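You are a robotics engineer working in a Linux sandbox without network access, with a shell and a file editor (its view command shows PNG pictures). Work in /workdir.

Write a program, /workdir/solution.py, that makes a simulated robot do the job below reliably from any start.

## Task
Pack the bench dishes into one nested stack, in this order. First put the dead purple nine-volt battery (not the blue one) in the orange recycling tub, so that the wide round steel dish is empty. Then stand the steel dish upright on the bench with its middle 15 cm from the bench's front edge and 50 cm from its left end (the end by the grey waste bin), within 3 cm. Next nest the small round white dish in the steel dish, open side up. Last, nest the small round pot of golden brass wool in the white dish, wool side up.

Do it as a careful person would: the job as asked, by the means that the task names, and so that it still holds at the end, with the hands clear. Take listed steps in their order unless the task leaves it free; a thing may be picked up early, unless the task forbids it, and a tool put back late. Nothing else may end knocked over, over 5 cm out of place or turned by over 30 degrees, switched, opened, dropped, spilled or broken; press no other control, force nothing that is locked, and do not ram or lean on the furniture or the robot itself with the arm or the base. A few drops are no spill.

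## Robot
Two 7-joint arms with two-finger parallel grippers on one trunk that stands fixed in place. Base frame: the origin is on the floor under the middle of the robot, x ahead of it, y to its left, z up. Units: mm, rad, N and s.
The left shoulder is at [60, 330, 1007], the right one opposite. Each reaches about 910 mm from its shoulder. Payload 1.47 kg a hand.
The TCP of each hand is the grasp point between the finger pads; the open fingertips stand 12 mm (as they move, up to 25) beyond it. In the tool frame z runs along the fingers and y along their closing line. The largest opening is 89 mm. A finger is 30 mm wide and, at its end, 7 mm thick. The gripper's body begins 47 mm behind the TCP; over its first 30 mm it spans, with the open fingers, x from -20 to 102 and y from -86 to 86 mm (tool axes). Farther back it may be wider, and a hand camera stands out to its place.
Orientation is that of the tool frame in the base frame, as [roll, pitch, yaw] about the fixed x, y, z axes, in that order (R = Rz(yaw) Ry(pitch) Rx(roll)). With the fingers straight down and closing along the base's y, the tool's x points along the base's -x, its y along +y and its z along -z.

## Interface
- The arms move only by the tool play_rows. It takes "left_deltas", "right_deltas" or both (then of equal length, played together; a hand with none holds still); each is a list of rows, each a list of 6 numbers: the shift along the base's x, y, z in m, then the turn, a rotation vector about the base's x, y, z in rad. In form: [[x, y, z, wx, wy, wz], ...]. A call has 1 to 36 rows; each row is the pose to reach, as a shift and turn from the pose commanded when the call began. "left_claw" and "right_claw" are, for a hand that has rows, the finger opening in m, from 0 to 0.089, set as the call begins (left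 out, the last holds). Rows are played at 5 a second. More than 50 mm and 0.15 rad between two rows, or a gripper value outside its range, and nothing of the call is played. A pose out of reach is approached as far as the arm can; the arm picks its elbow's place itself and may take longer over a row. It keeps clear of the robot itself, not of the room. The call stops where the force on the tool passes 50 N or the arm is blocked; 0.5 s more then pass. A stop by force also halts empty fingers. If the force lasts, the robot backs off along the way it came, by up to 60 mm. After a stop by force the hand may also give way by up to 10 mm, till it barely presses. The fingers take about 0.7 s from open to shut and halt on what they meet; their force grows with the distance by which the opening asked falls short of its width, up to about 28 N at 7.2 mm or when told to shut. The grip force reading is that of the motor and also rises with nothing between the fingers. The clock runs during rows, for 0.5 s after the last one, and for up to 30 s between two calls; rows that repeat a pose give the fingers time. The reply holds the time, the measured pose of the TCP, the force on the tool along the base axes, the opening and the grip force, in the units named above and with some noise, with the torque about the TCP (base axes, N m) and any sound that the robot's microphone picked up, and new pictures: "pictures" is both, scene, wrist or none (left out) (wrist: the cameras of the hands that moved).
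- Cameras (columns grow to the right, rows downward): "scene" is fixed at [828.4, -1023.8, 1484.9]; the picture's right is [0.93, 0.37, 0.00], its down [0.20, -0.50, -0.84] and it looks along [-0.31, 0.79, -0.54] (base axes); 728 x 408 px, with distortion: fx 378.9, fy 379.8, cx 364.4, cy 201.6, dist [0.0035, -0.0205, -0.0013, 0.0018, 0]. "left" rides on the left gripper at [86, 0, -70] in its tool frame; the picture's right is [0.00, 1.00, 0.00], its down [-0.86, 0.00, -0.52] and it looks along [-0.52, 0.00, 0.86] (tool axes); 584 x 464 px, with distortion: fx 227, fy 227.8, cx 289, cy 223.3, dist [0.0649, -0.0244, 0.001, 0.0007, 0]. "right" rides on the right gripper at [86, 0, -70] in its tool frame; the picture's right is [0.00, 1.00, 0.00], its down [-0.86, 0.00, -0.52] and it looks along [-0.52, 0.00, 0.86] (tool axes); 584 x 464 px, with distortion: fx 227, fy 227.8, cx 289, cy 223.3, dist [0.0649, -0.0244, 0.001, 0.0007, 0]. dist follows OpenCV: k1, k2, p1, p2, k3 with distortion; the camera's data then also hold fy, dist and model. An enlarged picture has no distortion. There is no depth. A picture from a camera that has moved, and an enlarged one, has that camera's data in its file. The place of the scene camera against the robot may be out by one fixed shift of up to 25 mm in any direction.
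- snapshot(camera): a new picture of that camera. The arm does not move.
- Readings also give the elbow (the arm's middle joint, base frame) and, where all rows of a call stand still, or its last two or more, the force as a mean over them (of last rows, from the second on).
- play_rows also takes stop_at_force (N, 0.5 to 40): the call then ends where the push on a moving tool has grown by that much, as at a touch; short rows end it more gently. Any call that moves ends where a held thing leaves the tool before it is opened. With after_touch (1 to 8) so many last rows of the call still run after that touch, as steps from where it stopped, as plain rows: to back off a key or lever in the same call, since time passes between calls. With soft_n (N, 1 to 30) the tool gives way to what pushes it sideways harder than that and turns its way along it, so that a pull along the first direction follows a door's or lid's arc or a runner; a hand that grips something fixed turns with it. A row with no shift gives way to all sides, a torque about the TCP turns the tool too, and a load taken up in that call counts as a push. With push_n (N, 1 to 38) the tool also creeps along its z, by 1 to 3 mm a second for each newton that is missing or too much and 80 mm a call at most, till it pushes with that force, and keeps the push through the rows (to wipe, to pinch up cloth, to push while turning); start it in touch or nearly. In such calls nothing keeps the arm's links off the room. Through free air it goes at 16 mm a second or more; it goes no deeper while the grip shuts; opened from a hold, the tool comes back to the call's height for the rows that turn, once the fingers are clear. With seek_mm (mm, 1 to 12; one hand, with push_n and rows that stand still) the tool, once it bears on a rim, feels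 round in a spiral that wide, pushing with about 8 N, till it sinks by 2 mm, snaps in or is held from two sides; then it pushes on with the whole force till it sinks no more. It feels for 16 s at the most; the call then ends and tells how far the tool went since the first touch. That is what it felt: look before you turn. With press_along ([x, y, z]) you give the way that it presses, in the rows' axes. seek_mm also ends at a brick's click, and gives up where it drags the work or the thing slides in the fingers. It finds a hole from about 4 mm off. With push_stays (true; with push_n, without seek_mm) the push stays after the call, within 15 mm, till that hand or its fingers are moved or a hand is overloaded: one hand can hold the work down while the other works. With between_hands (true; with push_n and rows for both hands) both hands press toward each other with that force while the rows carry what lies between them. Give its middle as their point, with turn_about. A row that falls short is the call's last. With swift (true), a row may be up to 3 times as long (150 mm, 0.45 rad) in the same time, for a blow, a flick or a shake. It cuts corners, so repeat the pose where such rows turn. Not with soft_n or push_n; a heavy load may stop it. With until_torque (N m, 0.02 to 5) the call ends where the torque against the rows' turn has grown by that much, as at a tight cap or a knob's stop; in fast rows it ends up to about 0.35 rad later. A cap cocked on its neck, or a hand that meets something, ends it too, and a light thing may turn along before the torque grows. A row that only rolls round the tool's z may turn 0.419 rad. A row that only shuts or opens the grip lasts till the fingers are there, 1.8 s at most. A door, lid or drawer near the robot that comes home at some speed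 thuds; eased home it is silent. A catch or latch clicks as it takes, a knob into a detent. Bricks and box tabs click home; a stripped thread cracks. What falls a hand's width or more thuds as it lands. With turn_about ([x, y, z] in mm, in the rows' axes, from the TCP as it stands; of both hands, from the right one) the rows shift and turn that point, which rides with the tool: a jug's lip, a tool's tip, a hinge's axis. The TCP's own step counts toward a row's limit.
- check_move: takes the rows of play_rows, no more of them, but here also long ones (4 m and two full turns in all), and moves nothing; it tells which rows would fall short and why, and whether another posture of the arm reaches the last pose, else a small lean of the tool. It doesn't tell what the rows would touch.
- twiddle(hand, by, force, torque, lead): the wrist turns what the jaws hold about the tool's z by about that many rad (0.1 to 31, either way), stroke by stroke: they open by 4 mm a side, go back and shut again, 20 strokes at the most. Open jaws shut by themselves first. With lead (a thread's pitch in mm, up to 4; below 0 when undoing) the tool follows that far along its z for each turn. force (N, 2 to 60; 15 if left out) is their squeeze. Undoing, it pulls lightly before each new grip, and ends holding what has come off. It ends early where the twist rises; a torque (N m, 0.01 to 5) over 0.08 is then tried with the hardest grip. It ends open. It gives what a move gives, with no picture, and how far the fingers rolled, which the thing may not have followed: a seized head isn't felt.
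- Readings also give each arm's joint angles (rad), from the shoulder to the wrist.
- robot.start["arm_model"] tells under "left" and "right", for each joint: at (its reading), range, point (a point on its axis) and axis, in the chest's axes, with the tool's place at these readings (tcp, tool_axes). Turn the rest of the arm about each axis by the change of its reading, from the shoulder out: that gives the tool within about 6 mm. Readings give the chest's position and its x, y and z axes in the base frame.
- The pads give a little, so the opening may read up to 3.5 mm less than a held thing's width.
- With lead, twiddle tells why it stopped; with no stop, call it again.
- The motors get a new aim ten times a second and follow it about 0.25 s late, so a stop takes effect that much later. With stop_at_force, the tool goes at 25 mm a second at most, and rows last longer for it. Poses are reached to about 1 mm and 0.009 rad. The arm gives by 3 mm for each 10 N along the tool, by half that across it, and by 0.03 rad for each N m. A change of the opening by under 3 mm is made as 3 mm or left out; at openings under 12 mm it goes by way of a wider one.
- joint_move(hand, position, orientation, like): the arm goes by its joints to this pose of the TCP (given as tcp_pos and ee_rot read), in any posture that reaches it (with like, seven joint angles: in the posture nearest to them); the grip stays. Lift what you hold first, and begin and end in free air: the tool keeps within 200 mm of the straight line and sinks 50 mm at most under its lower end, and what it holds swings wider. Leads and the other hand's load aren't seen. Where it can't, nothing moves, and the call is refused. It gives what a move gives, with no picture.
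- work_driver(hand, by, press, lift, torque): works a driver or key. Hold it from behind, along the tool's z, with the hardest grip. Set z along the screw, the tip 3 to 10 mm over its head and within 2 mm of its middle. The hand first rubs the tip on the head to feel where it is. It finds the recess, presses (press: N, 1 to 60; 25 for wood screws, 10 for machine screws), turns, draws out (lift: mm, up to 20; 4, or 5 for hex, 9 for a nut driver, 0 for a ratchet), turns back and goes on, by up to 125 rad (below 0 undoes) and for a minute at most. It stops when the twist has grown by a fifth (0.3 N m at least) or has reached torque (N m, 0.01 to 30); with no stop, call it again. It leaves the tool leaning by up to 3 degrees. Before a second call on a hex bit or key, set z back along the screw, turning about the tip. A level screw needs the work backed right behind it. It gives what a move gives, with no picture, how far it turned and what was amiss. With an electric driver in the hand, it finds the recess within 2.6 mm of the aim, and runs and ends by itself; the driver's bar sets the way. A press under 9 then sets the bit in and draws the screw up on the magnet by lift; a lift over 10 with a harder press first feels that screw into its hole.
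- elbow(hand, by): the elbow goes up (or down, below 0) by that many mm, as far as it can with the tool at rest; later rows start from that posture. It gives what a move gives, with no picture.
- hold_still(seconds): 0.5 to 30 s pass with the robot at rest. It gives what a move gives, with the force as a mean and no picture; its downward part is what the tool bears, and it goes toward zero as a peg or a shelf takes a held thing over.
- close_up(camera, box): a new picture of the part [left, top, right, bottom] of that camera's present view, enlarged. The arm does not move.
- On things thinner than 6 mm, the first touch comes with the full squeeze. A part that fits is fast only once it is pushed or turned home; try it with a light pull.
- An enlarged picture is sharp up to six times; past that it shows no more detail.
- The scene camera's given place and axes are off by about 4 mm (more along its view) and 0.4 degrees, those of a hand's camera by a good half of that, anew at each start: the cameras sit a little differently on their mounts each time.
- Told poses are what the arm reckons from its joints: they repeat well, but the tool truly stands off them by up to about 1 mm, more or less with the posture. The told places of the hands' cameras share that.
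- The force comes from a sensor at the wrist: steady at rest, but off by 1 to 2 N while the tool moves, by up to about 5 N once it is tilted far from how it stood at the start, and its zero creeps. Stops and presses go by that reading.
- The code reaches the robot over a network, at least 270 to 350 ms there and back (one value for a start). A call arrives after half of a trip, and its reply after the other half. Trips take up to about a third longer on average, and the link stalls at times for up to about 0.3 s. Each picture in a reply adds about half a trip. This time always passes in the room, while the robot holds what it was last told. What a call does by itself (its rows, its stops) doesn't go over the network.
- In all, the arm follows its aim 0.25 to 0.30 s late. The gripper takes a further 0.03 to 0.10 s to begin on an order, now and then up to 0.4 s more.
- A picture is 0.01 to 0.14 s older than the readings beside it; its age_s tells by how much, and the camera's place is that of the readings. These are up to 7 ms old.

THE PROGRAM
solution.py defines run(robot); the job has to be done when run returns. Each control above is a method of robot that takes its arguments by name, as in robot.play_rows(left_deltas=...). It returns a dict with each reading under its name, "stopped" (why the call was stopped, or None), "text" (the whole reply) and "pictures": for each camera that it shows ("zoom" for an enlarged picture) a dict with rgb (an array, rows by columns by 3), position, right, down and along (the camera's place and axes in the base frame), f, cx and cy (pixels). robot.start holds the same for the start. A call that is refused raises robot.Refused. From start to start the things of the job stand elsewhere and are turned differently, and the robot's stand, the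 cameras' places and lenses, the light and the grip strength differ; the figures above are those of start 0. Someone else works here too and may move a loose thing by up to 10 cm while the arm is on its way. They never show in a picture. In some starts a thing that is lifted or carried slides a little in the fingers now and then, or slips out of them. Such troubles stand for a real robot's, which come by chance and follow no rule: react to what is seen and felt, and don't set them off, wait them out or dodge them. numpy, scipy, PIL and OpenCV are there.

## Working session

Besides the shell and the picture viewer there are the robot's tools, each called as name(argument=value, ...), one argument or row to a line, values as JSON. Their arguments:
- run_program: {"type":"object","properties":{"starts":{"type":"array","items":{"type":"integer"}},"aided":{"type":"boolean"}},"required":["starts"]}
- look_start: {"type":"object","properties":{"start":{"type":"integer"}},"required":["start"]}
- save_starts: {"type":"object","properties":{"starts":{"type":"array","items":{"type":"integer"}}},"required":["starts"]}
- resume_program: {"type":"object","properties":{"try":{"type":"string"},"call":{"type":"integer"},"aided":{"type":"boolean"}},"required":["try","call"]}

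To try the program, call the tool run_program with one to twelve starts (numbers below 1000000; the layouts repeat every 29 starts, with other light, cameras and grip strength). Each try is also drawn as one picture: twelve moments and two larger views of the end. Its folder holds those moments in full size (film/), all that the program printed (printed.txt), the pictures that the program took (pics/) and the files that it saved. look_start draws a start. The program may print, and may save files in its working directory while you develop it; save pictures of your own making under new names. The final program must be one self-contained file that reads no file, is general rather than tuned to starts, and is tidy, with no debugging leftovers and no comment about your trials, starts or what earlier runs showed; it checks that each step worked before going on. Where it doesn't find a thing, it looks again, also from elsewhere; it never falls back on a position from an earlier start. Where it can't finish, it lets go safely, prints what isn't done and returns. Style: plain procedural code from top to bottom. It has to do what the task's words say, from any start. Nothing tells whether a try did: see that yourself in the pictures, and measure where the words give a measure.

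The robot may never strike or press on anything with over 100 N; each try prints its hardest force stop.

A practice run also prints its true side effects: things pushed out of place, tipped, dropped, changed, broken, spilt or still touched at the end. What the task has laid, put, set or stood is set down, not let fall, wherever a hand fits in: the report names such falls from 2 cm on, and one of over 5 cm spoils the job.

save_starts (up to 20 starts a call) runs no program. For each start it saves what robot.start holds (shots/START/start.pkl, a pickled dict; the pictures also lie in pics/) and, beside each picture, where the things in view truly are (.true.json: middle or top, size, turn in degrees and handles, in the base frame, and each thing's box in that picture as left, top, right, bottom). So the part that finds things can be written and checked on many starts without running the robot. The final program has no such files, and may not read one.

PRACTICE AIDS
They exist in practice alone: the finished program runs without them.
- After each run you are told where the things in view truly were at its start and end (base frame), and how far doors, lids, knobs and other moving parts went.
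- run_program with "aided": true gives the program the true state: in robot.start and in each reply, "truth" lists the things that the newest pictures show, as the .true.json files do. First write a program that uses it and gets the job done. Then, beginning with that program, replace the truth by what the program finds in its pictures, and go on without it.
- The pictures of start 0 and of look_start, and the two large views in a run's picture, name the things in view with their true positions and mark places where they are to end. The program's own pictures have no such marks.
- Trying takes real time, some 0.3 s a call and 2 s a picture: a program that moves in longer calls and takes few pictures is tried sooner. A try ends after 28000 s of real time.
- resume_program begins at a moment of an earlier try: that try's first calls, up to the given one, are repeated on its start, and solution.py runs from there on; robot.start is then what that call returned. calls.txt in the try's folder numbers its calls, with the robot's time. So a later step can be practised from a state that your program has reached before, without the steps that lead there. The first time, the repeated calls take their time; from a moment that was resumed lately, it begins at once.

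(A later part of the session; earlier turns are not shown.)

run_program(
  starts=[59,60,61,62,63,64,65,66],
  aided=true,
)

```text
start 59: the program ran to its end; ended at 529 s after 154 calls; force stops 0; side effects: battery tub tipped; battery tub was pushed out of place; battery tub was dropped, not set down; picture: runs/015_start59/film.png
truly, at the start (base frame, mm): nine volt battery middle [640.0, 160.0, 938.0], turned -90.0 degrees; battery recycling tub middle [732.0, 337.0, 930.0], turned 176.0 degrees; parts dish middle [640.0, 160.0, 921.0], turned -90.0 degrees; bare bench front top [640.0, -120.0, 900.0], turned -90.0 degrees; oil dish middle [582.0, -186.0, 916.0], turned -169.0 degrees; brass wool pot middle [654.0, -314.0, 913.0], turned 31.0 degrees
truly, at the end (base frame, mm): nine volt battery middle [587.0, 434.0, 909.0], turned -120.0 degrees; battery recycling tub middle [691.0, 569.0, 45.0], turned 31.0 degrees; parts dish middle [640.0, 160.0, 921.0], turned -90.0 degrees; bare bench front top [640.0, -120.0, 900.0], turned -90.0 degrees; oil dish middle [582.0, -186.0, 916.0], turned -169.0 degrees; brass wool pot middle [654.0, -314.0, 913.0], turned 31.0 degrees; solder spool middle [820.0, -330.0, 917.0], turned -150.0 degrees; grimy bridge cover middle [825.0, 200.0, 908.0], turned -78.0 degrees; wiring block middle [830.0, -235.0, 916.0], turned -90.0 degrees; spare pickup middle [830.0, 100.0, 908.0], turned -82.0 degrees; nine volt battery middle [810.0, 35.0, 924.0], turned -90.0 degrees; rusty screw middle [901.0, 265.0, 903.0], turned -90.0 degrees; black probe lead middle [855.0, -152.0, 903.0]
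truly, parts that move: cleaner start button slides from 0 (shut) to 3 (open) mm: -0 at the start, -0 to -0 on the way, -0 at the end; heat dial turns from 0 (shut) to 240 (open) degrees: 0 at the start, 0 to 0 on the way, 0 at the end; soldering station switch turns from -22 (shut) to 22 (open) degrees: -22 at the start, -22 to -22 on the way, -22 at the end; ultrasonic cleaner lid turns from 0 (shut) to 98 (open) degrees: -0 at the start, -0 to -0 on the way, -0 at the end
Stopped because the orange tub wasn't found. Not done:
- the purple battery in the orange tub
- the steel dish on its spot
- the white dish in the steel dish
- the brass wool pot in the white dish
pur+ drop43 pur- pur+ pur+ pur+ pur+ pur+ pur+ pur+ t=529 pics 97

start 60: the program ran to its end; ended at 274 s after 92 calls; force stops 0; side effects: none; picture: runs/015_start60/film.png
truly, at the start (base frame, mm): nine volt battery middle [590.0, 110.0, 938.0], turned -90.0 degrees; battery recycling tub middle [500.0, 359.0, 930.0], turned 64.0 degrees; parts dish middle [590.0, 110.0, 921.0], turned -90.0 degrees; bare bench front top [590.0, -170.0, 900.0], turned -90.0 degrees; oil dish middle [571.0, -235.0, 916.0], turned 154.0 degrees; brass wool pot middle [530.0, -361.0, 913.0], turned 11.0 degrees
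truly, at the end (base frame, mm): nine volt battery middle [525.0, 363.0, 917.0], turned 13.0 degrees; battery recycling tub middle [502.0, 360.0, 930.0], turned 63.0 degrees; parts dish middle [594.0, -79.0, 921.0], turned -89.0 degrees; bare bench front top [590.0, -170.0, 900.0], turned -90.0 degrees; oil dish middle [592.0, -84.0, 930.0], turned 142.0 degrees; brass wool pot middle [592.0, -81.0, 934.0], turned 11.0 degrees; solder spool middle [770.0, -380.0, 917.0], turned -150.0 degrees; wiring block middle [780.0, -285.0, 916.0], turned -90.0 degrees; grimy bridge cover middle [775.0, 150.0, 908.0], turned -78.0 degrees; black probe lead middle [805.0, -202.0, 903.0]; rusty screw middle [851.0, 215.0, 903.0], turned -90.0 degrees; rusty screw middle [860.0, 203.0, 903.0], turned -70.0 degrees; spare pickup middle [780.0, 50.0, 908.0], turned -82.0 degrees; grimy knob middle [850.0, 120.0, 910.0], turned -90.0 degrees; red probe lead middle [803.0, -105.0, 903.0]; nine volt battery middle [760.0, -15.0, 924.0], turned -90.0 degrees
truly, parts that move: cleaner start button slides from 0 (shut) to 3 (open) mm: -0 at the start, -0 to -0 on the way, -0 at the end; heat dial turns from 0 (shut) to 240 (open) degrees: 0 at the start, 0 to 0 on the way, 0 at the end; meter dial turns from 0 (shut) to 100 (open) degrees: 0 at the start, 0 to 0 on the way, 0 at the end
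Done: the battery is in the tub, and the three dishes stand nested on their spot.
pur+ drop18 ste+ whi+ drop102 whi+ bra+ drop14 t=274 pics 55

start 61: the program ran to its end; ended at 392 s after 136 calls; force stops 0; side effects: none; picture: runs/015_start61/film.png
truly, at the start (base frame, mm): nine volt battery middle [640.0, 160.0, 938.0], turned -90.0 degrees; battery recycling tub middle [687.0, 338.0, 930.0], turned -26.0 degrees; parts dish middle [640.0, 160.0, 921.0], turned -90.0 degrees; bare bench front top [640.0, -120.0, 900.0], turned -90.0 degrees; oil dish middle [571.0, -311.0, 916.0], turned -91.0 degrees; brass wool pot middle [563.0, -428.0, 913.0], turned 112.0 degrees
truly, at the end (base frame, mm): battery recycling tub middle [687.0, 338.0, 930.0], turned -26.0 degrees; parts dish middle [645.0, -29.0, 921.0], turned -89.0 degrees; bare bench front top [640.0, -120.0, 900.0], turned -90.0 degrees; oil dish middle [638.0, -41.0, 930.0], turned -86.0 degrees; brass wool pot middle [638.0, -41.0, 934.0], turned -130.0 degrees; solder spool middle [820.0, -330.0, 917.0], turned -150.0 degrees; grimy bridge cover middle [825.0, 200.0, 908.0], turned -78.0 degrees; wiring block middle [830.0, -235.0, 916.0], turned -90.0 degrees; spare pickup middle [830.0, 100.0, 908.0], turned -82.0 degrees; nine volt battery middle [810.0, 35.0, 924.0], turned -90.0 degrees; black probe lead middle [855.0, -152.0, 903.0]
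truly, parts that move: cleaner start button slides from 0 (shut) to 3 (open) mm: -0 at the start, -0 to -0 on the way, -0 at the end; heat dial turns from 0 (shut) to 240 (open) degrees: 0 at the start, 0 to 0 on the way, 0 at the end; soldering station switch turns from -22 (shut) to 22 (open) degrees: -22 at the start, -22 to -22 on the way, -22 at the end; ultrasonic cleaner lid turns from 0 (shut) to 98 (open) degrees: -0 at the start, -0 to -0 on the way, -0 at the end; meter dial turns from 0 (shut) to 100 (open) degrees: 0 at the start, 0 to 0 on the way, 0 at the end
Done: the battery is in the tub, and the three dishes stand nested on their spot.
pur+ drop13 ste+ whi+ drop50 bra+ drop58 upt+ bra+ drop82 upt+ bra+ t=392 pics 67

start 62: the program ran to its end; ended at 1026 s after 349 calls; force stops 0; side effects: none; picture: runs/015_start62/film.png
truly, at the start (base frame, mm): nine volt battery middle [590.0, 160.0, 938.0], turned -90.0 degrees; battery recycling tub middle [639.0, 325.0, 930.0], turned 112.0 degrees; parts dish middle [590.0, 160.0, 921.0], turned -90.0 degrees; bare bench front top [590.0, -120.0, 900.0], turned -90.0 degrees; oil dish middle [528.0, -181.0, 916.0], turned -84.0 degrees; brass wool pot middle [536.0, -483.0, 913.0], turned 113.0 degrees
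truly, at the end (base frame, mm): battery recycling tub middle [641.0, 324.0, 930.0], turned 115.0 degrees; parts dish middle [596.0, -29.0, 921.0], turned -43.0 degrees; bare bench front top [590.0, -120.0, 900.0], turned -90.0 degrees; oil dish middle [586.0, -50.0, 930.0], turned -19.0 degrees; brass wool pot middle [536.0, -483.0, 913.0], turned 113.0 degrees; solder spool middle [770.0, -330.0, 917.0], turned -150.0 degrees; grimy bridge cover middle [775.0, 200.0, 908.0], turned -78.0 degrees; wiring block middle [780.0, -235.0, 916.0], turned -90.0 degrees; spare pickup middle [780.0, 100.0, 908.0], turned -82.0 degrees; nine volt battery middle [760.0, 35.0, 924.0], turned -90.0 degrees; black probe lead middle [805.0, -152.0, 903.0]; grimy knob middle [850.0, 170.0, 910.0], turned -90.0 degrees; iron cord middle [805.0, -529.0, 906.0]
truly, parts that move: cleaner start button slides from 0 (shut) to 3 (open) mm: -0 at the start, -0 to -0 on the way, -0 at the end; heat dial turns from 0 (shut) to 240 (open) degrees: 0 at the start, 0 to 0 on the way, 0 at the end; soldering station switch turns from -22 (shut) to 22 (open) degrees: -22 at the start, -22 to -22 on the way, -22 at the end; meter dial turns from 0 (shut) to 100 (open) degrees: 0 at the start, 0 to 0 on the way, 0 at the end
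Stopped because the white dish didn't come to its place in 12 tries. Not done:
- the white dish in the steel dish
- the brass wool pot in the white dish
pur+ drop50 pur- pur- pur- pur- pur+ ste+ whi+ drop21 whi+ ste+ whi+ ste+ whi+ ste+ whi- whi+ ste+ whi- whi+ ste+ whi+ ste+ whi+ ste+ whi+ ste+ whi+ ste+ t=1025 pics 181

start 63: the program ran to its end; ended at 908 s after 306 calls; force stops 0; side effects: none; picture: runs/015_start63/film.png
truly, at the start (base frame, mm): nine volt battery middle [540.0, 210.0, 938.0], turned -90.0 degrees; battery recycling tub middle [615.0, 377.0, 930.0], turned -144.0 degrees; parts dish middle [540.0, 210.0, 921.0], turned -90.0 degrees; bare bench front top [540.0, -70.0, 900.0], turned -90.0 degrees; oil dish middle [468.0, -163.0, 916.0], turned -93.0 degrees; brass wool pot middle [475.0, -495.0, 913.0], turned 50.0 degrees
truly, at the end (base frame, mm): nine volt battery middle [613.0, 363.0, 913.0], turned -93.0 degrees; battery recycling tub middle [620.0, 369.0, 930.0], turned -145.0 degrees; parts dish middle [544.0, 22.0, 921.0], turned -29.0 degrees; bare bench front top [540.0, -70.0, 900.0], turned -90.0 degrees; oil dish middle [557.0, 3.0, 930.0], turned -30.0 degrees; brass wool pot middle [475.0, -495.0, 913.0], turned 50.0 degrees; grimy bridge cover middle [725.0, 250.0, 908.0], turned -78.0 degrees; solder spool middle [720.0, -280.0, 917.0], turned -150.0 degrees; spare pickup middle [730.0, 150.0, 908.0], turned -82.0 degrees; wiring block middle [730.0, -185.0, 916.0], turned -90.0 degrees; nine volt battery middle [710.0, 85.0, 924.0], turned -90.0 degrees; iron cord middle [755.0, -479.0, 906.0]; grimy knob middle [800.0, 220.0, 910.0], turned -90.0 degrees; black probe lead middle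 [755.0, -102.0, 903.0]; iron stand middle [900.0, -365.0, 930.0], turned -90.0 degrees; red probe lead middle [753.0, -5.0, 903.0]
truly, parts that move: cleaner start button slides from 0 (shut) to 3 (open) mm: -0 at the start, -0 to -0 on the way, -0 at the end; ultrasonic cleaner lid turns from 0 (shut) to 98 (open) degrees: -0 at the start, -0 to -0 on the way, -0 at the end; heat dial turns from 0 (shut) to 240 (open) degrees: 0 at the start, 0 to 0 on the way, 0 at the end; soldering station switch turns from -22 (shut) to 22 (open) degrees: -22 at the start, -22 to -22 on the way, -22 at the end; meter dial turns from 0 (shut) to 100 (open) degrees: 0 at the start, 0 to 0 on the way, 0 at the end
Stopped because the white dish didn't come to its place in 12 tries. Not done:
- the white dish in the steel dish
- the brass wool pot in the white dish
pur+ drop42 ste+ whi+ drop67 whi+ ste+ whi- whi+ ste+ whi+ ste+ whi+ ste+ whi+ ste+ whi+ ste+ whi+ ste+ whi- whi+ ste+ whi+ ste+ t=908 pics 157

start 64: the program ran to its end; ended at 972 s after 336 calls; force stops 0; side effects: none; picture: runs/015_start64/film.png
truly, at the start (base frame, mm): nine volt battery middle [590.0, 210.0, 938.0], turned -90.0 degrees; battery recycling tub middle [554.0, 361.0, 930.0], turned -12.0 degrees; parts dish middle [590.0, 210.0, 921.0], turned -90.0 degrees; bare bench front top [590.0, -70.0, 900.0], turned -90.0 degrees; oil dish middle [569.0, -137.0, 916.0], turned 110.0 degrees; brass wool pot middle [611.0, -460.0, 913.0], turned -2.0 degrees
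truly, at the end (base frame, mm): nine volt battery middle [578.0, 342.0, 913.0], turned -56.0 degrees; battery recycling tub middle [576.0, 347.0, 930.0], turned -15.0 degrees; parts dish middle [615.0, 34.0, 921.0], turned -93.0 degrees; bare bench front top [590.0, -70.0, 900.0], turned -90.0 degrees; oil dish middle [597.0, 21.0, 930.0], turned 112.0 degrees; brass wool pot middle [611.0, -460.0, 913.0], turned -2.0 degrees; grimy bridge cover middle [775.0, 250.0, 908.0], turned -78.0 degrees; solder spool middle [770.0, -280.0, 917.0], turned -150.0 degrees; spare pickup middle [780.0, 150.0, 908.0], turned -82.0 degrees; wiring block middle [780.0, -185.0, 916.0], turned -90.0 degrees; nine volt battery middle [760.0, 85.0, 924.0], turned -90.0 degrees; iron cord middle [805.0, -479.0, 906.0]; grimy knob middle [850.0, 220.0, 910.0], turned -90.0 degrees; rusty screw middle [860.0, 303.0, 903.0], turned -70.0 degrees; black probe lead middle [805.0, -102.0, 903.0]
truly, parts that move: cleaner start button slides from 0 (shut) to 3 (open) mm: -0 at the start, -0 to -0 on the way, -0 at the end; ultrasonic cleaner lid turns from 0 (shut) to 98 (open) degrees: -0 at the start, -0 to -0 on the way, -0 at the end; heat dial turns from 0 (shut) to 240 (open) degrees: 0 at the start, 0 to 0 on the way, 0 at the end; soldering station switch turns from -22 (shut) to 22 (open) degrees: -22 at the start, -22 to -22 on the way, -22 at the end; meter dial turns from 0 (shut) to 100 (open) degrees: 0 at the start, 0 to 0 on the way, 0 at the end
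Stopped because the steel dish didn't come to its place in 12 tries. Not done:
- the steel dish on its spot
- the white dish in the steel dish
- the brass wool pot in the white dish
pur+ drop28 ste+ whi+ drop18 whi+ ste- ste+ whi+ ste+ whi+ ste+ whi+ ste+ whi+ ste+ whi+ ste+ whi+ ste+ whi+ ste+ whi+ ste+ whi+ ste+ whi+ t=971 pics 171

start 65: the program ran to its end; ended at 468 s after 143 calls; force stops 0; side effects: none; picture: runs/015_start65/film.png
truly, at the start (base frame, mm): nine volt battery middle [640.0, 210.0, 938.0], turned -90.0 degrees; battery recycling tub middle [765.0, 425.0, 930.0], turned 120.0 degrees; parts dish middle [640.0, 210.0, 921.0], turned -90.0 degrees; bare bench front top [640.0, -70.0, 900.0], turned -90.0 degrees; oil dish middle [613.0, -173.0, 916.0], turned -95.0 degrees; brass wool pot middle [656.0, -378.0, 913.0], turned 125.0 degrees
truly, at the end (base frame, mm): battery recycling tub middle [769.0, 431.0, 930.0], turned 124.0 degrees; parts dish middle [645.0, 20.0, 921.0], turned -91.0 degrees; bare bench front top [640.0, -70.0, 900.0], turned -90.0 degrees; oil dish middle [645.0, 16.0, 930.0], turned -77.0 degrees; brass wool pot middle [645.0, 16.0, 934.0], turned 155.0 degrees; grimy bridge cover middle [825.0, 250.0, 908.0], turned -78.0 degrees; solder spool middle [820.0, -280.0, 917.0], turned -150.0 degrees; spare pickup middle [830.0, 150.0, 908.0], turned -82.0 degrees; wiring block middle [830.0, -185.0, 916.0], turned -90.0 degrees; nine volt battery middle [810.0, 85.0, 924.0], turned -90.0 degrees; iron cord middle [855.0, -479.0, 906.0]; grimy knob middle [900.0, 220.0, 910.0], turned -90.0 degrees
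truly, parts that move: cleaner start button slides from 0 (shut) to 3 (open) mm: -0 at the start, -0 to -0 on the way, -0 at the end; heat dial turns from 0 (shut) to 240 (open) degrees: 0 at the start, 0 to 0 on the way, 0 at the end; soldering station switch turns from -22 (shut) to 22 (open) degrees: -22 at the start, -22 to -22 on the way, -22 at the end; ultrasonic cleaner lid turns from 0 (shut) to 98 (open) degrees: -0 at the start, -0 to -0 on the way, -0 at the end; meter dial turns from 0 (shut) to 100 (open) degrees: 0 at the start, 0 to 0 on the way, 0 at the end; fume fan switch turns from -22 (shut) to 22 (open) degrees: -22 at the start, -22 to -22 on the way, -22 at the end
Done: the battery is in the tub, and the three dishes stand nested on their spot.
pur+ drop37 ste+ whi- whi+ drop43 whi+ bra+ drop86 bra+ bra+ drop45 bra+ t=468 pics 85

start 66: the program ran to its end; ended at 302 s after 101 calls; force stops 0; side effects: none; picture: runs/015_start66/film.png
truly, at the start (base frame, mm): nine volt battery middle [590.0, 110.0, 938.0], turned -90.0 degrees; battery recycling tub middle [574.0, 246.0, 930.0], turned -87.0 degrees; parts dish middle [590.0, 110.0, 921.0], turned -90.0 degrees; bare bench front top [590.0, -170.0, 900.0], turned -90.0 degrees; oil dish middle [535.0, -237.0, 916.0], turned 20.0 degrees; brass wool pot middle [529.0, -433.0, 913.0], turned 74.0 degrees
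truly, at the end (base frame, mm): battery recycling tub middle [574.0, 254.0, 930.0], turned -87.0 degrees; parts dish middle [595.0, -79.0, 921.0], turned -93.0 degrees; bare bench front top [590.0, -170.0, 900.0], turned -90.0 degrees; oil dish middle [594.0, -78.0, 930.0], turned 11.0 degrees; brass wool pot middle [593.0, -77.0, 934.0], turned 44.0 degrees; solder spool middle [770.0, -380.0, 917.0], turned -150.0 degrees; wiring block middle [780.0, -285.0, 916.0], turned -90.0 degrees; grimy bridge cover middle [775.0, 150.0, 908.0], turned -78.0 degrees; black probe lead middle [805.0, -202.0, 903.0]; spare pickup middle [780.0, 50.0, 908.0], turned -82.0 degrees; grimy knob middle [850.0, 120.0, 910.0], turned -90.0 degrees; red probe lead middle [803.0, -106.0, 903.0]; nine volt battery middle [760.0, -15.0, 924.0], turned -90.0 degrees; iron cord middle [805.0, -579.0, 906.0]
truly, parts that move: cleaner start button slides from 0 (shut) to 3 (open) mm: -0 at the start, -0 to -0 on the way, -0 at the end; heat dial turns from 0 (shut) to 240 (open) degrees: 0 at the start, 0 to 0 on the way, 0 at the end; meter dial turns from 0 (shut) to 100 (open) degrees: 0 at the start, 0 to 0 on the way, 0 at the end
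Done: the battery is in the tub, and the three dishes stand nested on their spot.
pur+ drop6 ste- ste+ whi+ drop108 whi+ bra+ drop56 bra+ drop27 t=301 pics 58
```

```bash
cd /workdir/dev && wc -l p*.py && cat p0_head.py p1_vision.py
```

```text
   76 p0_head.py
  177 p1_vision.py
  173 p2_things.py
   90 p3_motion.py
  374 p4_job.py
   16 prof.py
  906 total
"""Pack the bench dishes into one nested stack.

The left hand puts the purple battery in the orange tub and stands the steel dish on its
measured spot; the right hand nests the white dish in it and the brass-wool pot in that.
Everything is found with the hand cameras. Lengths are in mm and angles in rad, in the base frame.
"""
from itertools import combinations, product

import cv2
import numpy as np
from scipy.optimize import least_squares
from scipy.spatial.transform import Rotation

BENCH_Z = 900.0
FROM_FRONT, FROM_LEFT = 150.0, 500.0
WORK_AREA = (330.0, 900.0, -800.0, 620.0)

BATTERY, TUB, STEEL, WHITE, POT = "purple battery", "orange tub", "steel dish", "white dish", "brass wool pot"
UPTURNED = "upturned pot"
# For each thing: its size in each way that it can lie (length, width and corner radius of its top
# outline, and its height), the heights over the bench at which it can stand, and the mix of
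# (brightness, red, blue) that falls off outward at that outline.
SIZES = {BATTERY: [(26.0, 17.0, 2.0, 44.0), (44.0, 26.0, 2.0, 17.0), (44.0, 17.0, 2.0, 26.0)],
         TUB: [(87.0, 67.0, 7.0, 60.0)], STEEL: [(149.0, 149.0, 74.5, 41.0)],
         WHITE: [(99.0, 99.0, 49.5, 30.0)], POT: [(59.0, 59.0, 29.5, 26.0)], UPTURNED: [(62.0, 62.0, 31.0, 26.0)]}
STANDS = {BATTERY: (2.0, 14.0), TUB: (0.0,), STEEL: (0.0,), WHITE: (0.0, 14.0), POT: (0.0, 14.0, 21.0), UPTURNED: (0.0,)}
EDGE = {BATTERY: (0.0, 0.7, 1.0), TUB: (0.0, 1.0, -0.5), STEEL: (0.0, 0.0, 1.0),
        WHITE: (0.3, 0.0, 1.0), POT: (-0.4, 0.0, 0.0), UPTURNED: (0.0, 0.0, 1.0)}
# How much of its outline has to lie on edges for a thing to count as found.
LEAST_SCORE = {BATTERY: 0.52, TUB: 0.55, STEEL: 0.5, WHITE: 0.68, POT: 0.62, UPTURNED: 0.8}
# For the open things: the height of the floor inside, and how far the wall narrows toward the foot.
FLOOR = {TUB: 4.0, STEEL: 14.0, WHITE: 7.0}
TAPER = {TUB: 3.0, STEEL: 12.0, WHITE: 14.0}
# The pot is held across its width; to be stood up, it is swung till the fingers lean by this much.
POT_WIDTH, MOST_LEAN = 64.0, 1.13
# A dish is held by its wall: how far inside the rim, how deep, how far the fingers lean in, how far
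# the dish sags once it hangs, the wall's thickness and the opening that lets it go.
WALL_GRIP = {STEEL: (3.0, 20.0, 0.3, 0.08, 5.0, 24.0), WHITE: (1.8, 14.0, 0.4, 0.0, 7.0, 15.0)}

# The steps in their order: what is moved, what it goes into, and by which hand.
STEPS = [(BATTERY, TUB, "left"), (STEEL, None, "left"), (WHITE, STEEL, "right"), (POT, WHITE, "right")]
MOST_TRIES = 12

SHOULDER = {"left": np.array([60.0, 330.0, 1007.0]), "right": np.array([60.0, -330.0, 1007.0])}
HOME = {"left": np.array([610.0, 280.0]), "right": np.array([610.0, -330.0])}
UP = np.array([0.0, 0.0, 1.0])

readings = {}
camera_fix = {"left": np.zeros(6), "right": np.zeros(6)}
seen = {}


def unit(angle):
    return np.array([np.cos(angle), np.sin(angle)])


def wrap(angle):
    return (angle + np.pi) % (2 * np.pi) - np.pi


def apart(a, b):
    """Distance between two points as seen from above."""
    return float(np.hypot(a[0] - b[0], a[1] - b[1]))


def finger_profile(opening):
    """Places along the tool's z, from the gripper's body to the fingertip, and a finger's outer side at each."""
    half = opening / 2
    tip = 55.0 * np.sqrt(1 - ((half - 9.0) / 55.0) ** 2) - 30.0
    return np.array([-52.0, tip - 45, tip - 30, tip]), np.array([60 + 0.6 * half, half + 20, half + 12, half + 7])


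def tip_length(opening):
    return finger_profile(opening)[0][-1]


# ---------------------------------------------------------------- pictures

def make_view(reply, hand):
    """A hand camera's picture as (brightness, red, blue) against the bench's wood, with the hand masked."""
    picture = reply["pictures"][hand]
    rgb = cv2.GaussianBlur(np.asarray(picture["rgb"], np.float32), (0, 0), 0.8)
    log = np.log(rgb + 10)
    colour = np.dstack([log.mean(axis=2), log[..., 0] - log[..., 1], log[..., 2] - log[..., 1]])
    view = dict(hand=hand, position=np.array(picture["position"], float),
                axes=np.array([picture["right"], picture["down"], picture["along"]], float),
                matrix=np.array([[picture["f"], 0, picture["cx"]], [0, picture.get("fy", picture["f"]), picture["cy"]],
                                 [0, 0, 1.0]]),
                dist=np.array(picture.get("dist", np.zeros(5)), float))
    tcp, turn = np.array(reply[hand + "_tcp_pos"]), Rotation.from_euler("xyz", reply[hand + "_ee_rot"])
    free = np.ones(rgb.shape[:2], np.uint8)
    opening = reply[hand + "_width"]
    along, outer = finger_profile(opening)
    for side, part in product((-1, 1), range(3)):
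        block = [(x, side * y, along[i]) for i in (part, part + 1) for y in (opening / 2, outer[i]) for x in (-15, 15)]
        cv2.fillConvexPoly(free, cv2.convexHull(project(view, tcp + turn.apply(block))[0].astype(np.int32)), 0)
    free[int(picture["cy"] + 0.68 * picture["f"]):] = 0
    view["free"] = cv2.erode(free, np.ones((11, 11), np.uint8), borderValue=0).astype(np.float32)
    wood = ((view["free"] > 0) & (np.abs(colour[..., 1] - 0.19) < 0.22) & (np.abs(colour[..., 2] + 0.48) < 0.22)
            & (rgb.max(axis=2) < 250) & (rgb[..., 1] > 70))
    view["colour"] = colour - (np.median(colour[wood], axis=0) if wood.sum() > 500 else np.float32([5.2, 0.21, -0.46]))
    return view


def camera_pose(view, fix=None):
    fix = camera_fix[view["hand"]] if fix is None else fix
    return view["position"] + fix[:3] @ view["axes"], Rotation.from_rotvec(fix[3:]).as_matrix() @ view["axes"]


def project(view, points):
    """Pixels of points, and whether they lie within the lens's field."""
    position, axes = camera_pose(view)
    local = (points - position) @ axes.T
    depth = np.maximum(local[..., 2], 1e-3)
    x, y = local[..., 0] / depth, local[..., 1] / depth
    r2 = x * x + y * y
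    in_field, r2 = r2 < 2.8, np.minimum(r2, 2.8)
    x, y = np.clip(x, -3, 3), np.clip(y, -3, 3)
    k1, k2, p1, p2, k3 = view["dist"]
    gain = 1 + r2 * (k1 + r2 * (k2 + r2 * k3))
    u = x * gain + 2 * p1 * x * y + p2 * (r2 + 2 * x * x)
    v = y * gain + 2 * p2 * x * y + p1 * (r2 + 2 * y * y)
    matrix = view["matrix"]
    return np.stack([u * matrix[0, 0] + matrix[0, 2], v * matrix[1, 1] + matrix[1, 2]], axis=-1), in_field


def on_plane(view, pixels, origin, normal=UP, fix=None):
    """Where the pixels' rays meet a plane."""
    position, axes = camera_pose(view, fix)
    flat = cv2.undistortPoints(np.asarray(pixels, float).reshape(-1, 1, 2), view["matrix"], view["dist"])[:, 0]
    rays = np.c_[flat, np.ones(len(flat))] @ axes
    return position + rays * (((origin - position) @ normal) / (rays @ normal))[:, None]


def sample(view, points):
    """Colours at a 2-D array of points, and which of them the picture shows."""
    pixels, in_field = project(view, points)
    pixels = pixels.astype(np.float32)
    colour = cv2.remap(view["colour"], pixels, None, cv2.INTER_LINEAR, borderMode=cv2.BORDER_REPLICATE)
    return colour, in_field & (cv2.remap(view["free"], pixels, None, cv2.INTER_LINEAR) > 0.99)


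def grid(area, z, step):
    """A level grid of points; x grows with the row and y with the column."""
    x, y = np.meshgrid(np.arange(area[0], area[1], step), np.arange(area[2], area[3], step), indexing="ij")
    return np.dstack([x, y, np.full(x.shape, z)])


def around(point, reach):
    return (point[0] - reach, point[0] + reach, point[1] - reach, point[1] + reach)


def is_wood(colour):
    return (colour[..., 0] > -0.9) & (colour[..., 1] < 0.15) & (np.abs(colour[..., 2]) < 0.17)


def shrink(mask, size):
    return cv2.erode(mask.astype(np.uint8), np.ones((size, size), np.uint8), borderValue=0) > 0


# ---------------------------------------------------------------- the camera's mount and the bench

def match_grain(first, second):
    """Pixels of the same marks on the bench's wood in two views."""
    points = grid(around(first["position"], 260), BENCH_Z, 1.0)
    grain, usable = [], []
    for view in (first, second):
        colour, shown = sample(view, points)
        grain.append(cv2.GaussianBlur(colour[..., 0], (0, 0), 1.0) - cv2.GaussianBlur(colour[..., 0], (0, 0), 4.0))
        usable.append(shrink(shown, 45) & shrink(is_wood(cv2.blur(colour, (3, 3))), 25))
    marks = cv2.goodFeaturesToTrack(grain[0], 250, 0.002, 10, mask=(usable[0] & usable[1]).astype(np.uint8), blockSize=9)
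    pairs = []
    for col, row in (np.zeros((0, 2), int) if marks is None else marks[:, 0].astype(int)):
        if min(row, col) < 30 or max(row, col) > len(points) - 31:
            continue
        score = cv2.matchTemplate(grain[1][row - 28:row + 29, col - 28:col + 29],
                                  grain[0][row - 12:row + 13, col - 12:col + 13], cv2.TM_CCOEFF_NORMED)
        i, j = np.unravel_index(score.argmax(), score.shape)
        if score[i, j] > 0.6 and 0 < min(i, j) and max(i, j) < 32:
            a, b = score[i - 1:i + 2, j], score[i, j - 1:j + 2]
            shift = [i - 16 + (a[0] - a[2]) / (2 * (a[0] - 2 * a[1] + a[2]) - 1e-9),
                     j - 16 + (b[0] - b[2]) / (2 * (b[0] - 2 * b[1] + b[2]) - 1e-9), 0]
            pairs.append((points[row, col], points[row, col] + shift))
    pairs = np.array(pairs).reshape(-1, 2, 3)
    return project(first, pairs[:, 0])[0], project(second, pairs[:, 1])[0]


def calibrate(views):
    """Correct the camera's place on its hand so that the bench's grain agrees between the views."""
    matches = [(a, b, *match_grain(a, b)) for i, a in enumerate(views) for b in views[i + 1:]]
    matches = [match for match in matches if len(match[2]) >= 5]
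    if len(matches) < 2:
        return False
    scale = np.array([2.5, 2.5, 2.5, 0.004, 0.004, 0.004])

    def gaps(guess):
        return np.concatenate([(on_plane(a, pa, BENCH_Z * UP, fix=guess * scale)
                                - on_plane(b, pb, BENCH_Z * UP, fix=guess * scale))[:, :2] for a, b, pa, pb in matches])

    def residuals(guess, width):
        gap = gaps(guess).ravel()
        return np.r_[gap / np.sqrt(1 + (gap / width) ** 2), 0.8 * guess]

    guess = np.zeros(6)
    for width in (6.0, 2.5, 1.0):
        guess = least_squares(residuals, guess, args=(width,)).x
    agree = np.linalg.norm(gaps(guess), axis=1) < 1.5
    if agree.sum() < 20 or agree.mean() < 0.4:
        return False
    camera_fix[views[0]["hand"]] = guess * scale
    return True


def find_stack_spot(views):
    """The steel dish's spot, measured from the bench's front edge and left end, or None."""
    points = grid((250.0, 850.0, -300.0, 750.0), BENCH_Z, 1.5)
    front, end = [], []
    for view in views:
        colour, shown = sample(view, points)
        wood = (shown & is_wood(colour)).astype(np.uint8)
        _, labels, stats, _ = cv2.connectedComponentsWithStats(cv2.morphologyEx(wood, cv2.MORPH_OPEN, np.ones((3, 3))))
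        if len(stats) < 2:
            continue
        top = labels == 1 + stats[1:, cv2.CC_STAT_AREA].argmax()
        beyond = shown & ~top & (colour[..., 1] < 0.15)
        for col in np.flatnonzero(top.any(axis=0)):
            row = top[:, col].argmax()
            if row >= 8 and beyond[row - 8:row, col].all():
                front.append(points[row, col, :2])
        for row in np.flatnonzero(top.any(axis=1)):
            col = top.shape[1] - 1 - top[row, ::-1].argmax()
            if col + 9 <= top.shape[1] and beyond[row, col + 1:col + 9].all():
                end.append(points[row, col, :2])
    if len(front) < 60 or len(end) < 40:
        return None

    def best_line(edge, normal):
        """The offset along the normal at which most edge points line up, and how many do."""
        offsets = np.sort(np.array(edge) @ normal)
        counts = np.searchsorted(offsets, offsets + 4.0) - np.arange(len(offsets))
        first = counts.argmax()
        return offsets[first:first + counts[first]].mean(), counts[first]

    turns = np.radians(np.arange(-15, 15.01, 0.1))
    support = [best_line(front, unit(t))[1] + best_line(end, unit(t + np.pi / 2))[1] for t in turns]
    turn = turns[np.array(support) >= 0.98 * max(support)].mean()
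    inward, leftward = unit(turn), unit(turn + np.pi / 2)
    (front_at, front_count), (end_at, end_count) = best_line(front, inward), best_line(end, leftward)
    if front_count < max(60, 0.4 * len(front)) or end_count < max(40, 0.4 * len(end)):
        return None
    return (front_at + FROM_FRONT) * inward + (end_at - FROM_LEFT) * leftward
```

```bash
cd /workdir/dev && cat p2_things.py
```

```text
# ---------------------------------------------------------------- finding the things
# A thing is a dict: name, size, top (the middle of its top outline), yaw and tilt.

def tilted(tilt):
    """The turn that tips the vertical by this level vector (direction times angle)."""
    return Rotation.from_rotvec([-tilt[1], tilt[0], 0.0])


def attitude(thing):
    return tilted(thing["tilt"]) * Rotation.from_euler("z", thing["yaw"])


def outline(size, count=72):
    """Points round a circle or a rectangle with round corners, and the outward directions there."""
    half, corner = np.array(size[:2]) / 2, size[2]
    points = unit(np.arange(count) * 2 * np.pi / count).T
    points = points * half / np.abs(points).max(axis=1, keepdims=True)
    inner = np.clip(points, corner - half, half - corner)
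    outward = (points - inner) / np.linalg.norm(points - inner, axis=1, keepdims=True)
    return np.c_[inner + corner * outward, np.zeros(count)], np.c_[outward, np.zeros(count)]


def faces(thing, view):
    """Whether the thing's top is turned toward the camera."""
    sight = view["position"] - thing["top"]
    return sight @ attitude(thing).apply(UP) > 0.2 * np.linalg.norm(sight)


def fit_outline(views, guess, free=False):
    """Fit a thing's outline to the edges near a guess; if free, its height and a round thing's tilt may change too."""
    views = [view for view in views if faces(guess, view)]
    ring, outward = outline(guess["size"])
    start = np.r_[guess["top"], guess["yaw"], guess["tilt"]]
    stiffness = 3.0 if free and guess["name"] in (WHITE, POT) else 300.0
    pose, weight = start, np.array([0.02, 0.02, 0.1 if free else 3.0, 0.5, stiffness, stiffness])

    def posed(p):
        return dict(guess, top=p[:3], yaw=p[3], tilt=p[4:])

    def misses(p):
        turn = attitude(posed(p)).as_matrix()
        return np.concatenate([(((on_plane(view, pixels, p[:3], turn[:, 2]) - p[:3]) @ turn - ring[spokes])
                                * outward[spokes]).sum(axis=1) for view, spokes, pixels in edges])

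    def residuals(p):
        miss = misses(p)
        return np.r_[miss / (1 + (miss / (0.3 * window)) ** 2) ** 0.35, (p - start) * weight]

    for window in (12.0, 8.0, 5.0, 3.5, 2.5) if free else (6.0, 4.0, 2.5):
        offsets = np.arange(-window - 1.5, window + 1.6, 0.5)
        points = pose[:3] + (ring[:, None] + outward[:, None] * offsets[:, None]) @ attitude(posed(pose)).as_matrix().T
        edges, shown_count = [], 0
        for view in views:
            colour, shown = sample(view, points)
            level = colour @ np.float32(EDGE[guess["name"]])
            fall = level[:, :-6] - level[:, 6:]
            best = (fall * (1 - 0.3 * (offsets[3:-3] / window) ** 2)).argmax(axis=1)
            spokes = np.flatnonzero(shown.all(axis=1))
            shown_count += len(spokes)
            spokes = spokes[fall[spokes, best[spokes]] > 0.06]
            if len(spokes):
                edges.append((view, spokes, project(view, points[spokes, best[spokes] + 3])[0]))
        if sum(len(spokes) for _, spokes, _ in edges) < 15:
            return dict(guess, score=0.0)
        pose = least_squares(residuals, pose, x_scale=[1, 1, 1, 0.02, 0.02, 0.02], max_nfev=12).x
    support = np.sum(np.abs(misses(pose)) < 1.2)
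    return dict(posed(pose), support=support, score=support / max(shown_count, 30 * len(views)), sure=support > len(ring) or not free)


def has_right_colour(view, thing):
    """Whether what lies just inside the outline looks like the thing."""
    shares = np.linspace(*((0.15, 0.75) if thing["name"] == POT else (0.7, 0.92)), 10)
    colour, shown = sample(view, thing["top"] + attitude(thing).apply(outline(thing["size"])[0])[:, None] * shares[:, None])
    steps = np.abs(np.diff(colour[..., 0], axis=0))[shown[1:] & shown[:-1]]
    if len(steps) < 150 or not faces(thing, view):
        return False
    (bright, red, blue), rough = np.median(colour[shown], axis=0), steps.mean()
    return {BATTERY: -0.15 < red < 0.5 and blue > 0.45 and red + blue > 0.52,
            TUB: red > 0.2 and blue < 0.0,
            STEEL: -0.35 < red < 0.05 and 0.12 < blue < 0.6 and bright < 0.0,
            WHITE: -0.35 < red < 0.05 and 0.12 < blue < 0.6 and bright > -0.7,
            POT: abs(red) < 0.2 and blue < -0.12 and bright < -0.1 and rough > 0.045,
            UPTURNED: -0.35 < red < 0.05 and 0.12 < blue < 0.6 and bright < 0.1 and rough < 0.02}[thing["name"]]


def guesses(views, name, size, z, area):
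    """The two places at this height where edges best follow the thing's outline."""
    step = 2.0
    points = grid(area, z, step)
    along_x, along_y, cover = np.zeros((3,) + points.shape[:2], np.float32)
    for view in views:
        colour, shown = sample(view, points)
        slope_x, slope_y = np.gradient(cv2.GaussianBlur(colour @ np.float32(EDGE[name]), (0, 0), 1.0))
        shown = shrink(shown, 5)
        along_x += shown * slope_x / np.maximum(np.hypot(slope_x, slope_y), 0.04)
        along_y += shown * slope_y / np.maximum(np.hypot(slope_x, slope_y), 0.04)
        cover += shown
    yaws = np.arange(0, np.pi, 8.0 / size[0]) if size[0] > size[1] else [0.0]
    half, scores = int(np.hypot(size[0], size[1]) / 2 / step) + 1, []
    for yaw in yaws:
        ring, outward = (Rotation.from_euler("z", yaw).apply(part) for part in outline(size, 200))
        kernels = np.zeros((2 * half + 1, 2 * half + 1, 3), np.float32)
        np.add.at(kernels, tuple(np.round(ring[:, :2] / step + half).astype(int).T), (UP - outward) / 200)
        sums = [cv2.filter2D(image, -1, kernels[..., i], borderType=cv2.BORDER_CONSTANT)
                for i, image in enumerate((along_x, along_y, cover))]
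        scores.append((sums[0] + sums[1]) / np.maximum(sums[2], 0.6 * min(len(views), 2)))
    score, best_yaw, found = np.max(scores, axis=0), np.argmax(scores, axis=0), []
    while len(found) < 2 and score.max() > 0.25:
        row, col = np.unravel_index(score.argmax(), score.shape)
        found.append(dict(name=name, size=size, top=points[row, col], yaw=yaws[best_yaw[row, col]], tilt=np.zeros(2),
                          score=score[row, col]))
        cv2.circle(score, (int(col), int(row)), int(0.25 * size[0] / step) + 2, 0, -1)
    return found


def wool_guesses(views):
    """Ways in which the pot may lie where the views show their largest patch that looks like brass wool."""
    rays = []
    for view in views:
        bright, blue = view["colour"][..., 0], view["colour"][..., 2]
        rough = cv2.blur(np.abs(bright - cv2.blur(bright, (5, 5))), (9, 9))
        wool = (view["free"] > 0) & (rough > 0.025) & (cv2.blur(blue, (9, 9)) < -0.12) & (cv2.blur(bright, (9, 9)) < -0.1)
        count, _, stats, middles = cv2.connectedComponentsWithStats(shrink(wool, 5).astype(np.uint8))
        if count > 1:
            middle = middles[1 + stats[1:, cv2.CC_STAT_AREA].argmax()]
            rays.append(np.linspace(*(on_plane(view, middle, (BENCH_Z + z) * UP)[0] for z in (POT_WIDTH / 2, 90.0)), 30))
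    gaps = [(np.linalg.norm(a - b, axis=1), (a + b) / 2) for a, b in combinations(rays, 2)]
    tops = [between[gap.argmin()] for gap, between in gaps if gap.min() < 10.0][-1:] or [ray[0] for ray in rays]
    tilts = [np.zeros(2)] + [tilt * unit(i * np.pi / 6) for tilt, i in product((0.5, 1.0, np.pi / 2), range(12))]
    return [dict(name=POT, size=SIZES[POT][0], top=top, yaw=0.0, tilt=tilt) for top, tilt in product(tops, tilts)]


def find(views, name, area):
    """The thing as the views show it within the area, or None. Standing level is tried before leaning or fallen."""
    def likely(things):
        things = [thing for thing in things if thing["score"] > 0.25 and thing["top"][2] > BENCH_Z + 10.0]
        return sorted((thing for thing in things if any(has_right_colour(view, thing) for view in views)),
                      key=lambda thing: -thing["score"])

    def places_at(stands):
        return likely(guess for size, stand in product(SIZES[name], stands)
                      for guess in guesses(views, name, size, BENCH_Z + stand + size[3], area))[:5]

    places = places_at(STANDS[name])
    found = likely(fit_outline(views, guess) for guess in places)[:1]
    if len(views) > 1 and not (found and found[0]["score"] > 0.8):
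        tilts = [np.zeros(2)] + ([0.45 * unit(i * np.pi / 3) for i in range(6)] if name in (WHITE, POT) else [])
        starts = [dict(guess, tilt=tilt) for guess, tilt in product(places + places_at([STANDS[name][-1] + 14.0]), tilts)]
        leaning = likely(fit_outline(views, guess, free=True) for guess in starts + (wool_guesses(views) if name == POT else []))
        leaning = [thing for thing in leaning if thing["score"] > max(0.75, found[0]["score"] + 0.12 if found else 0.0)]
        found = sorted(leaning, key=lambda thing: -thing["support"]) or found
    if found and found[0]["score"] > LEAST_SCORE[name]:
        return found[0]
    return find(views, UPTURNED, area) if name == POT else None


def has_fallen(thing):
    return thing["name"] == UPTURNED or (thing["name"] == POT and np.hypot(*thing["tilt"]) > 0.8)


def stands_there(view, thing, slack):
    now = fit_outline([view], thing)
    return now["score"] > 0.4 and apart(now["top"], thing["top"]) < slack


def has_moved(view, thing):
    """Whether the view shows the thing at another place than where it was seen."""
    if stands_there(view, thing, 14.0):
        return False
    now = find([view], thing["name"], around(thing["top"], 160.0))
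    return now is not None and apart(now["top"], thing["top"]) > 14.0
```

```bash
cd /workdir/dev && cat p3_motion.py
```

```text
# ---------------------------------------------------------------- moving

def orient(heading, lean=(0.0, 0.0)):
    """Fingers down, the camera's side toward the heading, the fingers pointing out by the lean vector."""
    return tilted(-np.asarray(lean)) * Rotation.from_euler("xz", [np.pi, heading])


def heading_and_lean(turn):
    fingers = turn.apply(UP)
    level = np.hypot(fingers[0], fingers[1])
    lean = fingers[:2] / max(level, 1e-9) * np.arctan2(level, -fingers[2])
    camera_side = (tilted(lean) * turn).apply([1.0, 0.0, 0.0])
    return np.arctan2(camera_side[1], camera_side[0]), lean


def bearing(hand, point):
    return np.arctan2(point[1] - SHOULDER[hand][1], point[0] - SHOULDER[hand][0])


def in_reach(hand, tcp, turn, spare=10.0):
    """Whether the wrist stays within the arm's length and the last joint within its range."""
    fingers = turn.apply(UP)
    wrist = tcp - 247.0 * fingers - SHOULDER[hand]
    along = wrist @ fingers
    stretch = np.hypot(along, np.linalg.norm(wrist - along * fingers) - 76.0)
    return 230.0 < stretch < 648.0 - spare and abs(wrap(heading_and_lean(turn)[0] - bearing(hand, tcp))) < 2.4


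def hand_pose(hand):
    return np.array(readings[hand + "_tcp_pos"], float), Rotation.from_euler("xyz", readings[hand + "_ee_rot"])


def play(robot, hand, rows, opening=None, look=False, **options):
    if opening is not None:
        options[hand + "_claw"] = float(opening) / 1000
    if look:
        options["pictures"] = "wrist"
    reply = robot.play_rows(**{hand + "_deltas": [[float(v) for v in row] for row in rows]}, **options)
    readings.update(reply, pictures=reply.get("pictures") or {})


def move(robot, hand, tcp, turn=None, speed=160.0, opening=None, look=False, touch=None):
    """Move in a straight line; with touch (N) stop at a contact. Tells whether the hand arrived."""
    turn = hand_pose(hand)[1] if turn is None else turn
    while True:
        start, start_turn = hand_pose(hand)
        (heading, lean), (end_heading, end_lean) = heading_and_lean(start_turn), heading_and_lean(turn)
        # The heading goes the way round that keeps the last joint off its limits.
        wound = bearing(hand, start) + readings[hand + "_joint angles"][6] * (1 if hand == "left" else -1)
        heading = wound + wrap(heading - wound)
        end_heading = bearing(hand, tcp) + wrap(end_heading - bearing(hand, tcp))
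        swing = abs(end_heading - heading) + np.linalg.norm(end_lean - lean)
        count = max(1, int(np.ceil(max(5 * np.linalg.norm(tcp - start) / speed, swing / 0.135))))
        steps = np.ones(count) if touch else np.r_[0.5, np.ones(count - 1), 0.5]
        shares = (np.cumsum(steps) / steps.sum())[:34]
        last = len(steps) <= 34
        rows = [np.r_[(tcp - start) * share / 1000,
                      (orient(heading + (end_heading - heading) * share, lean + (end_lean - lean) * share)
                       * start_turn.inv()).as_rotvec()] for share in shares]
        play(robot, hand, rows + rows[-1:], opening, look and last, **({"stop_at_force": touch} if touch else {}))
        now, now_turn = hand_pose(hand)
        if readings["stopped"] or np.linalg.norm(now - start - 1000 * rows[-1][:3]) > 8:
            return False
        if last:
            return (now_turn * turn.inv()).magnitude() < 0.08


def set_grip(robot, hand, opening, look=False):
    play(robot, hand, [np.zeros(6)] * 4, opening, look)


def view_now(robot, hand):
    """The picture that came with the last move, or else a new one."""
    if hand not in readings["pictures"]:
        readings.update(robot.snapshot(camera=hand))
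    return make_view(readings, hand)


def viewpoint(hand, target, height, side=0.0, swing=0.0):
    """A reachable pose with the camera over the target or beside it, or else nearer and looking out at it."""
    outward = bearing(hand, target)
    for back in np.arange(0.0, 400.0, 10.0):
        turn = orient(outward + swing, 0.3 * unit(outward + swing) + np.arctan2(back, height) * unit(outward))
        camera = np.r_[target[:2] - back * unit(outward) + side * unit(outward + swing + np.pi / 2), BENCH_Z + height]
        tcp = camera - turn.apply([86.0, 0.0, -70.0])
        if in_reach(hand, tcp, turn, spare=25.0):
            break
    return tcp, turn
```

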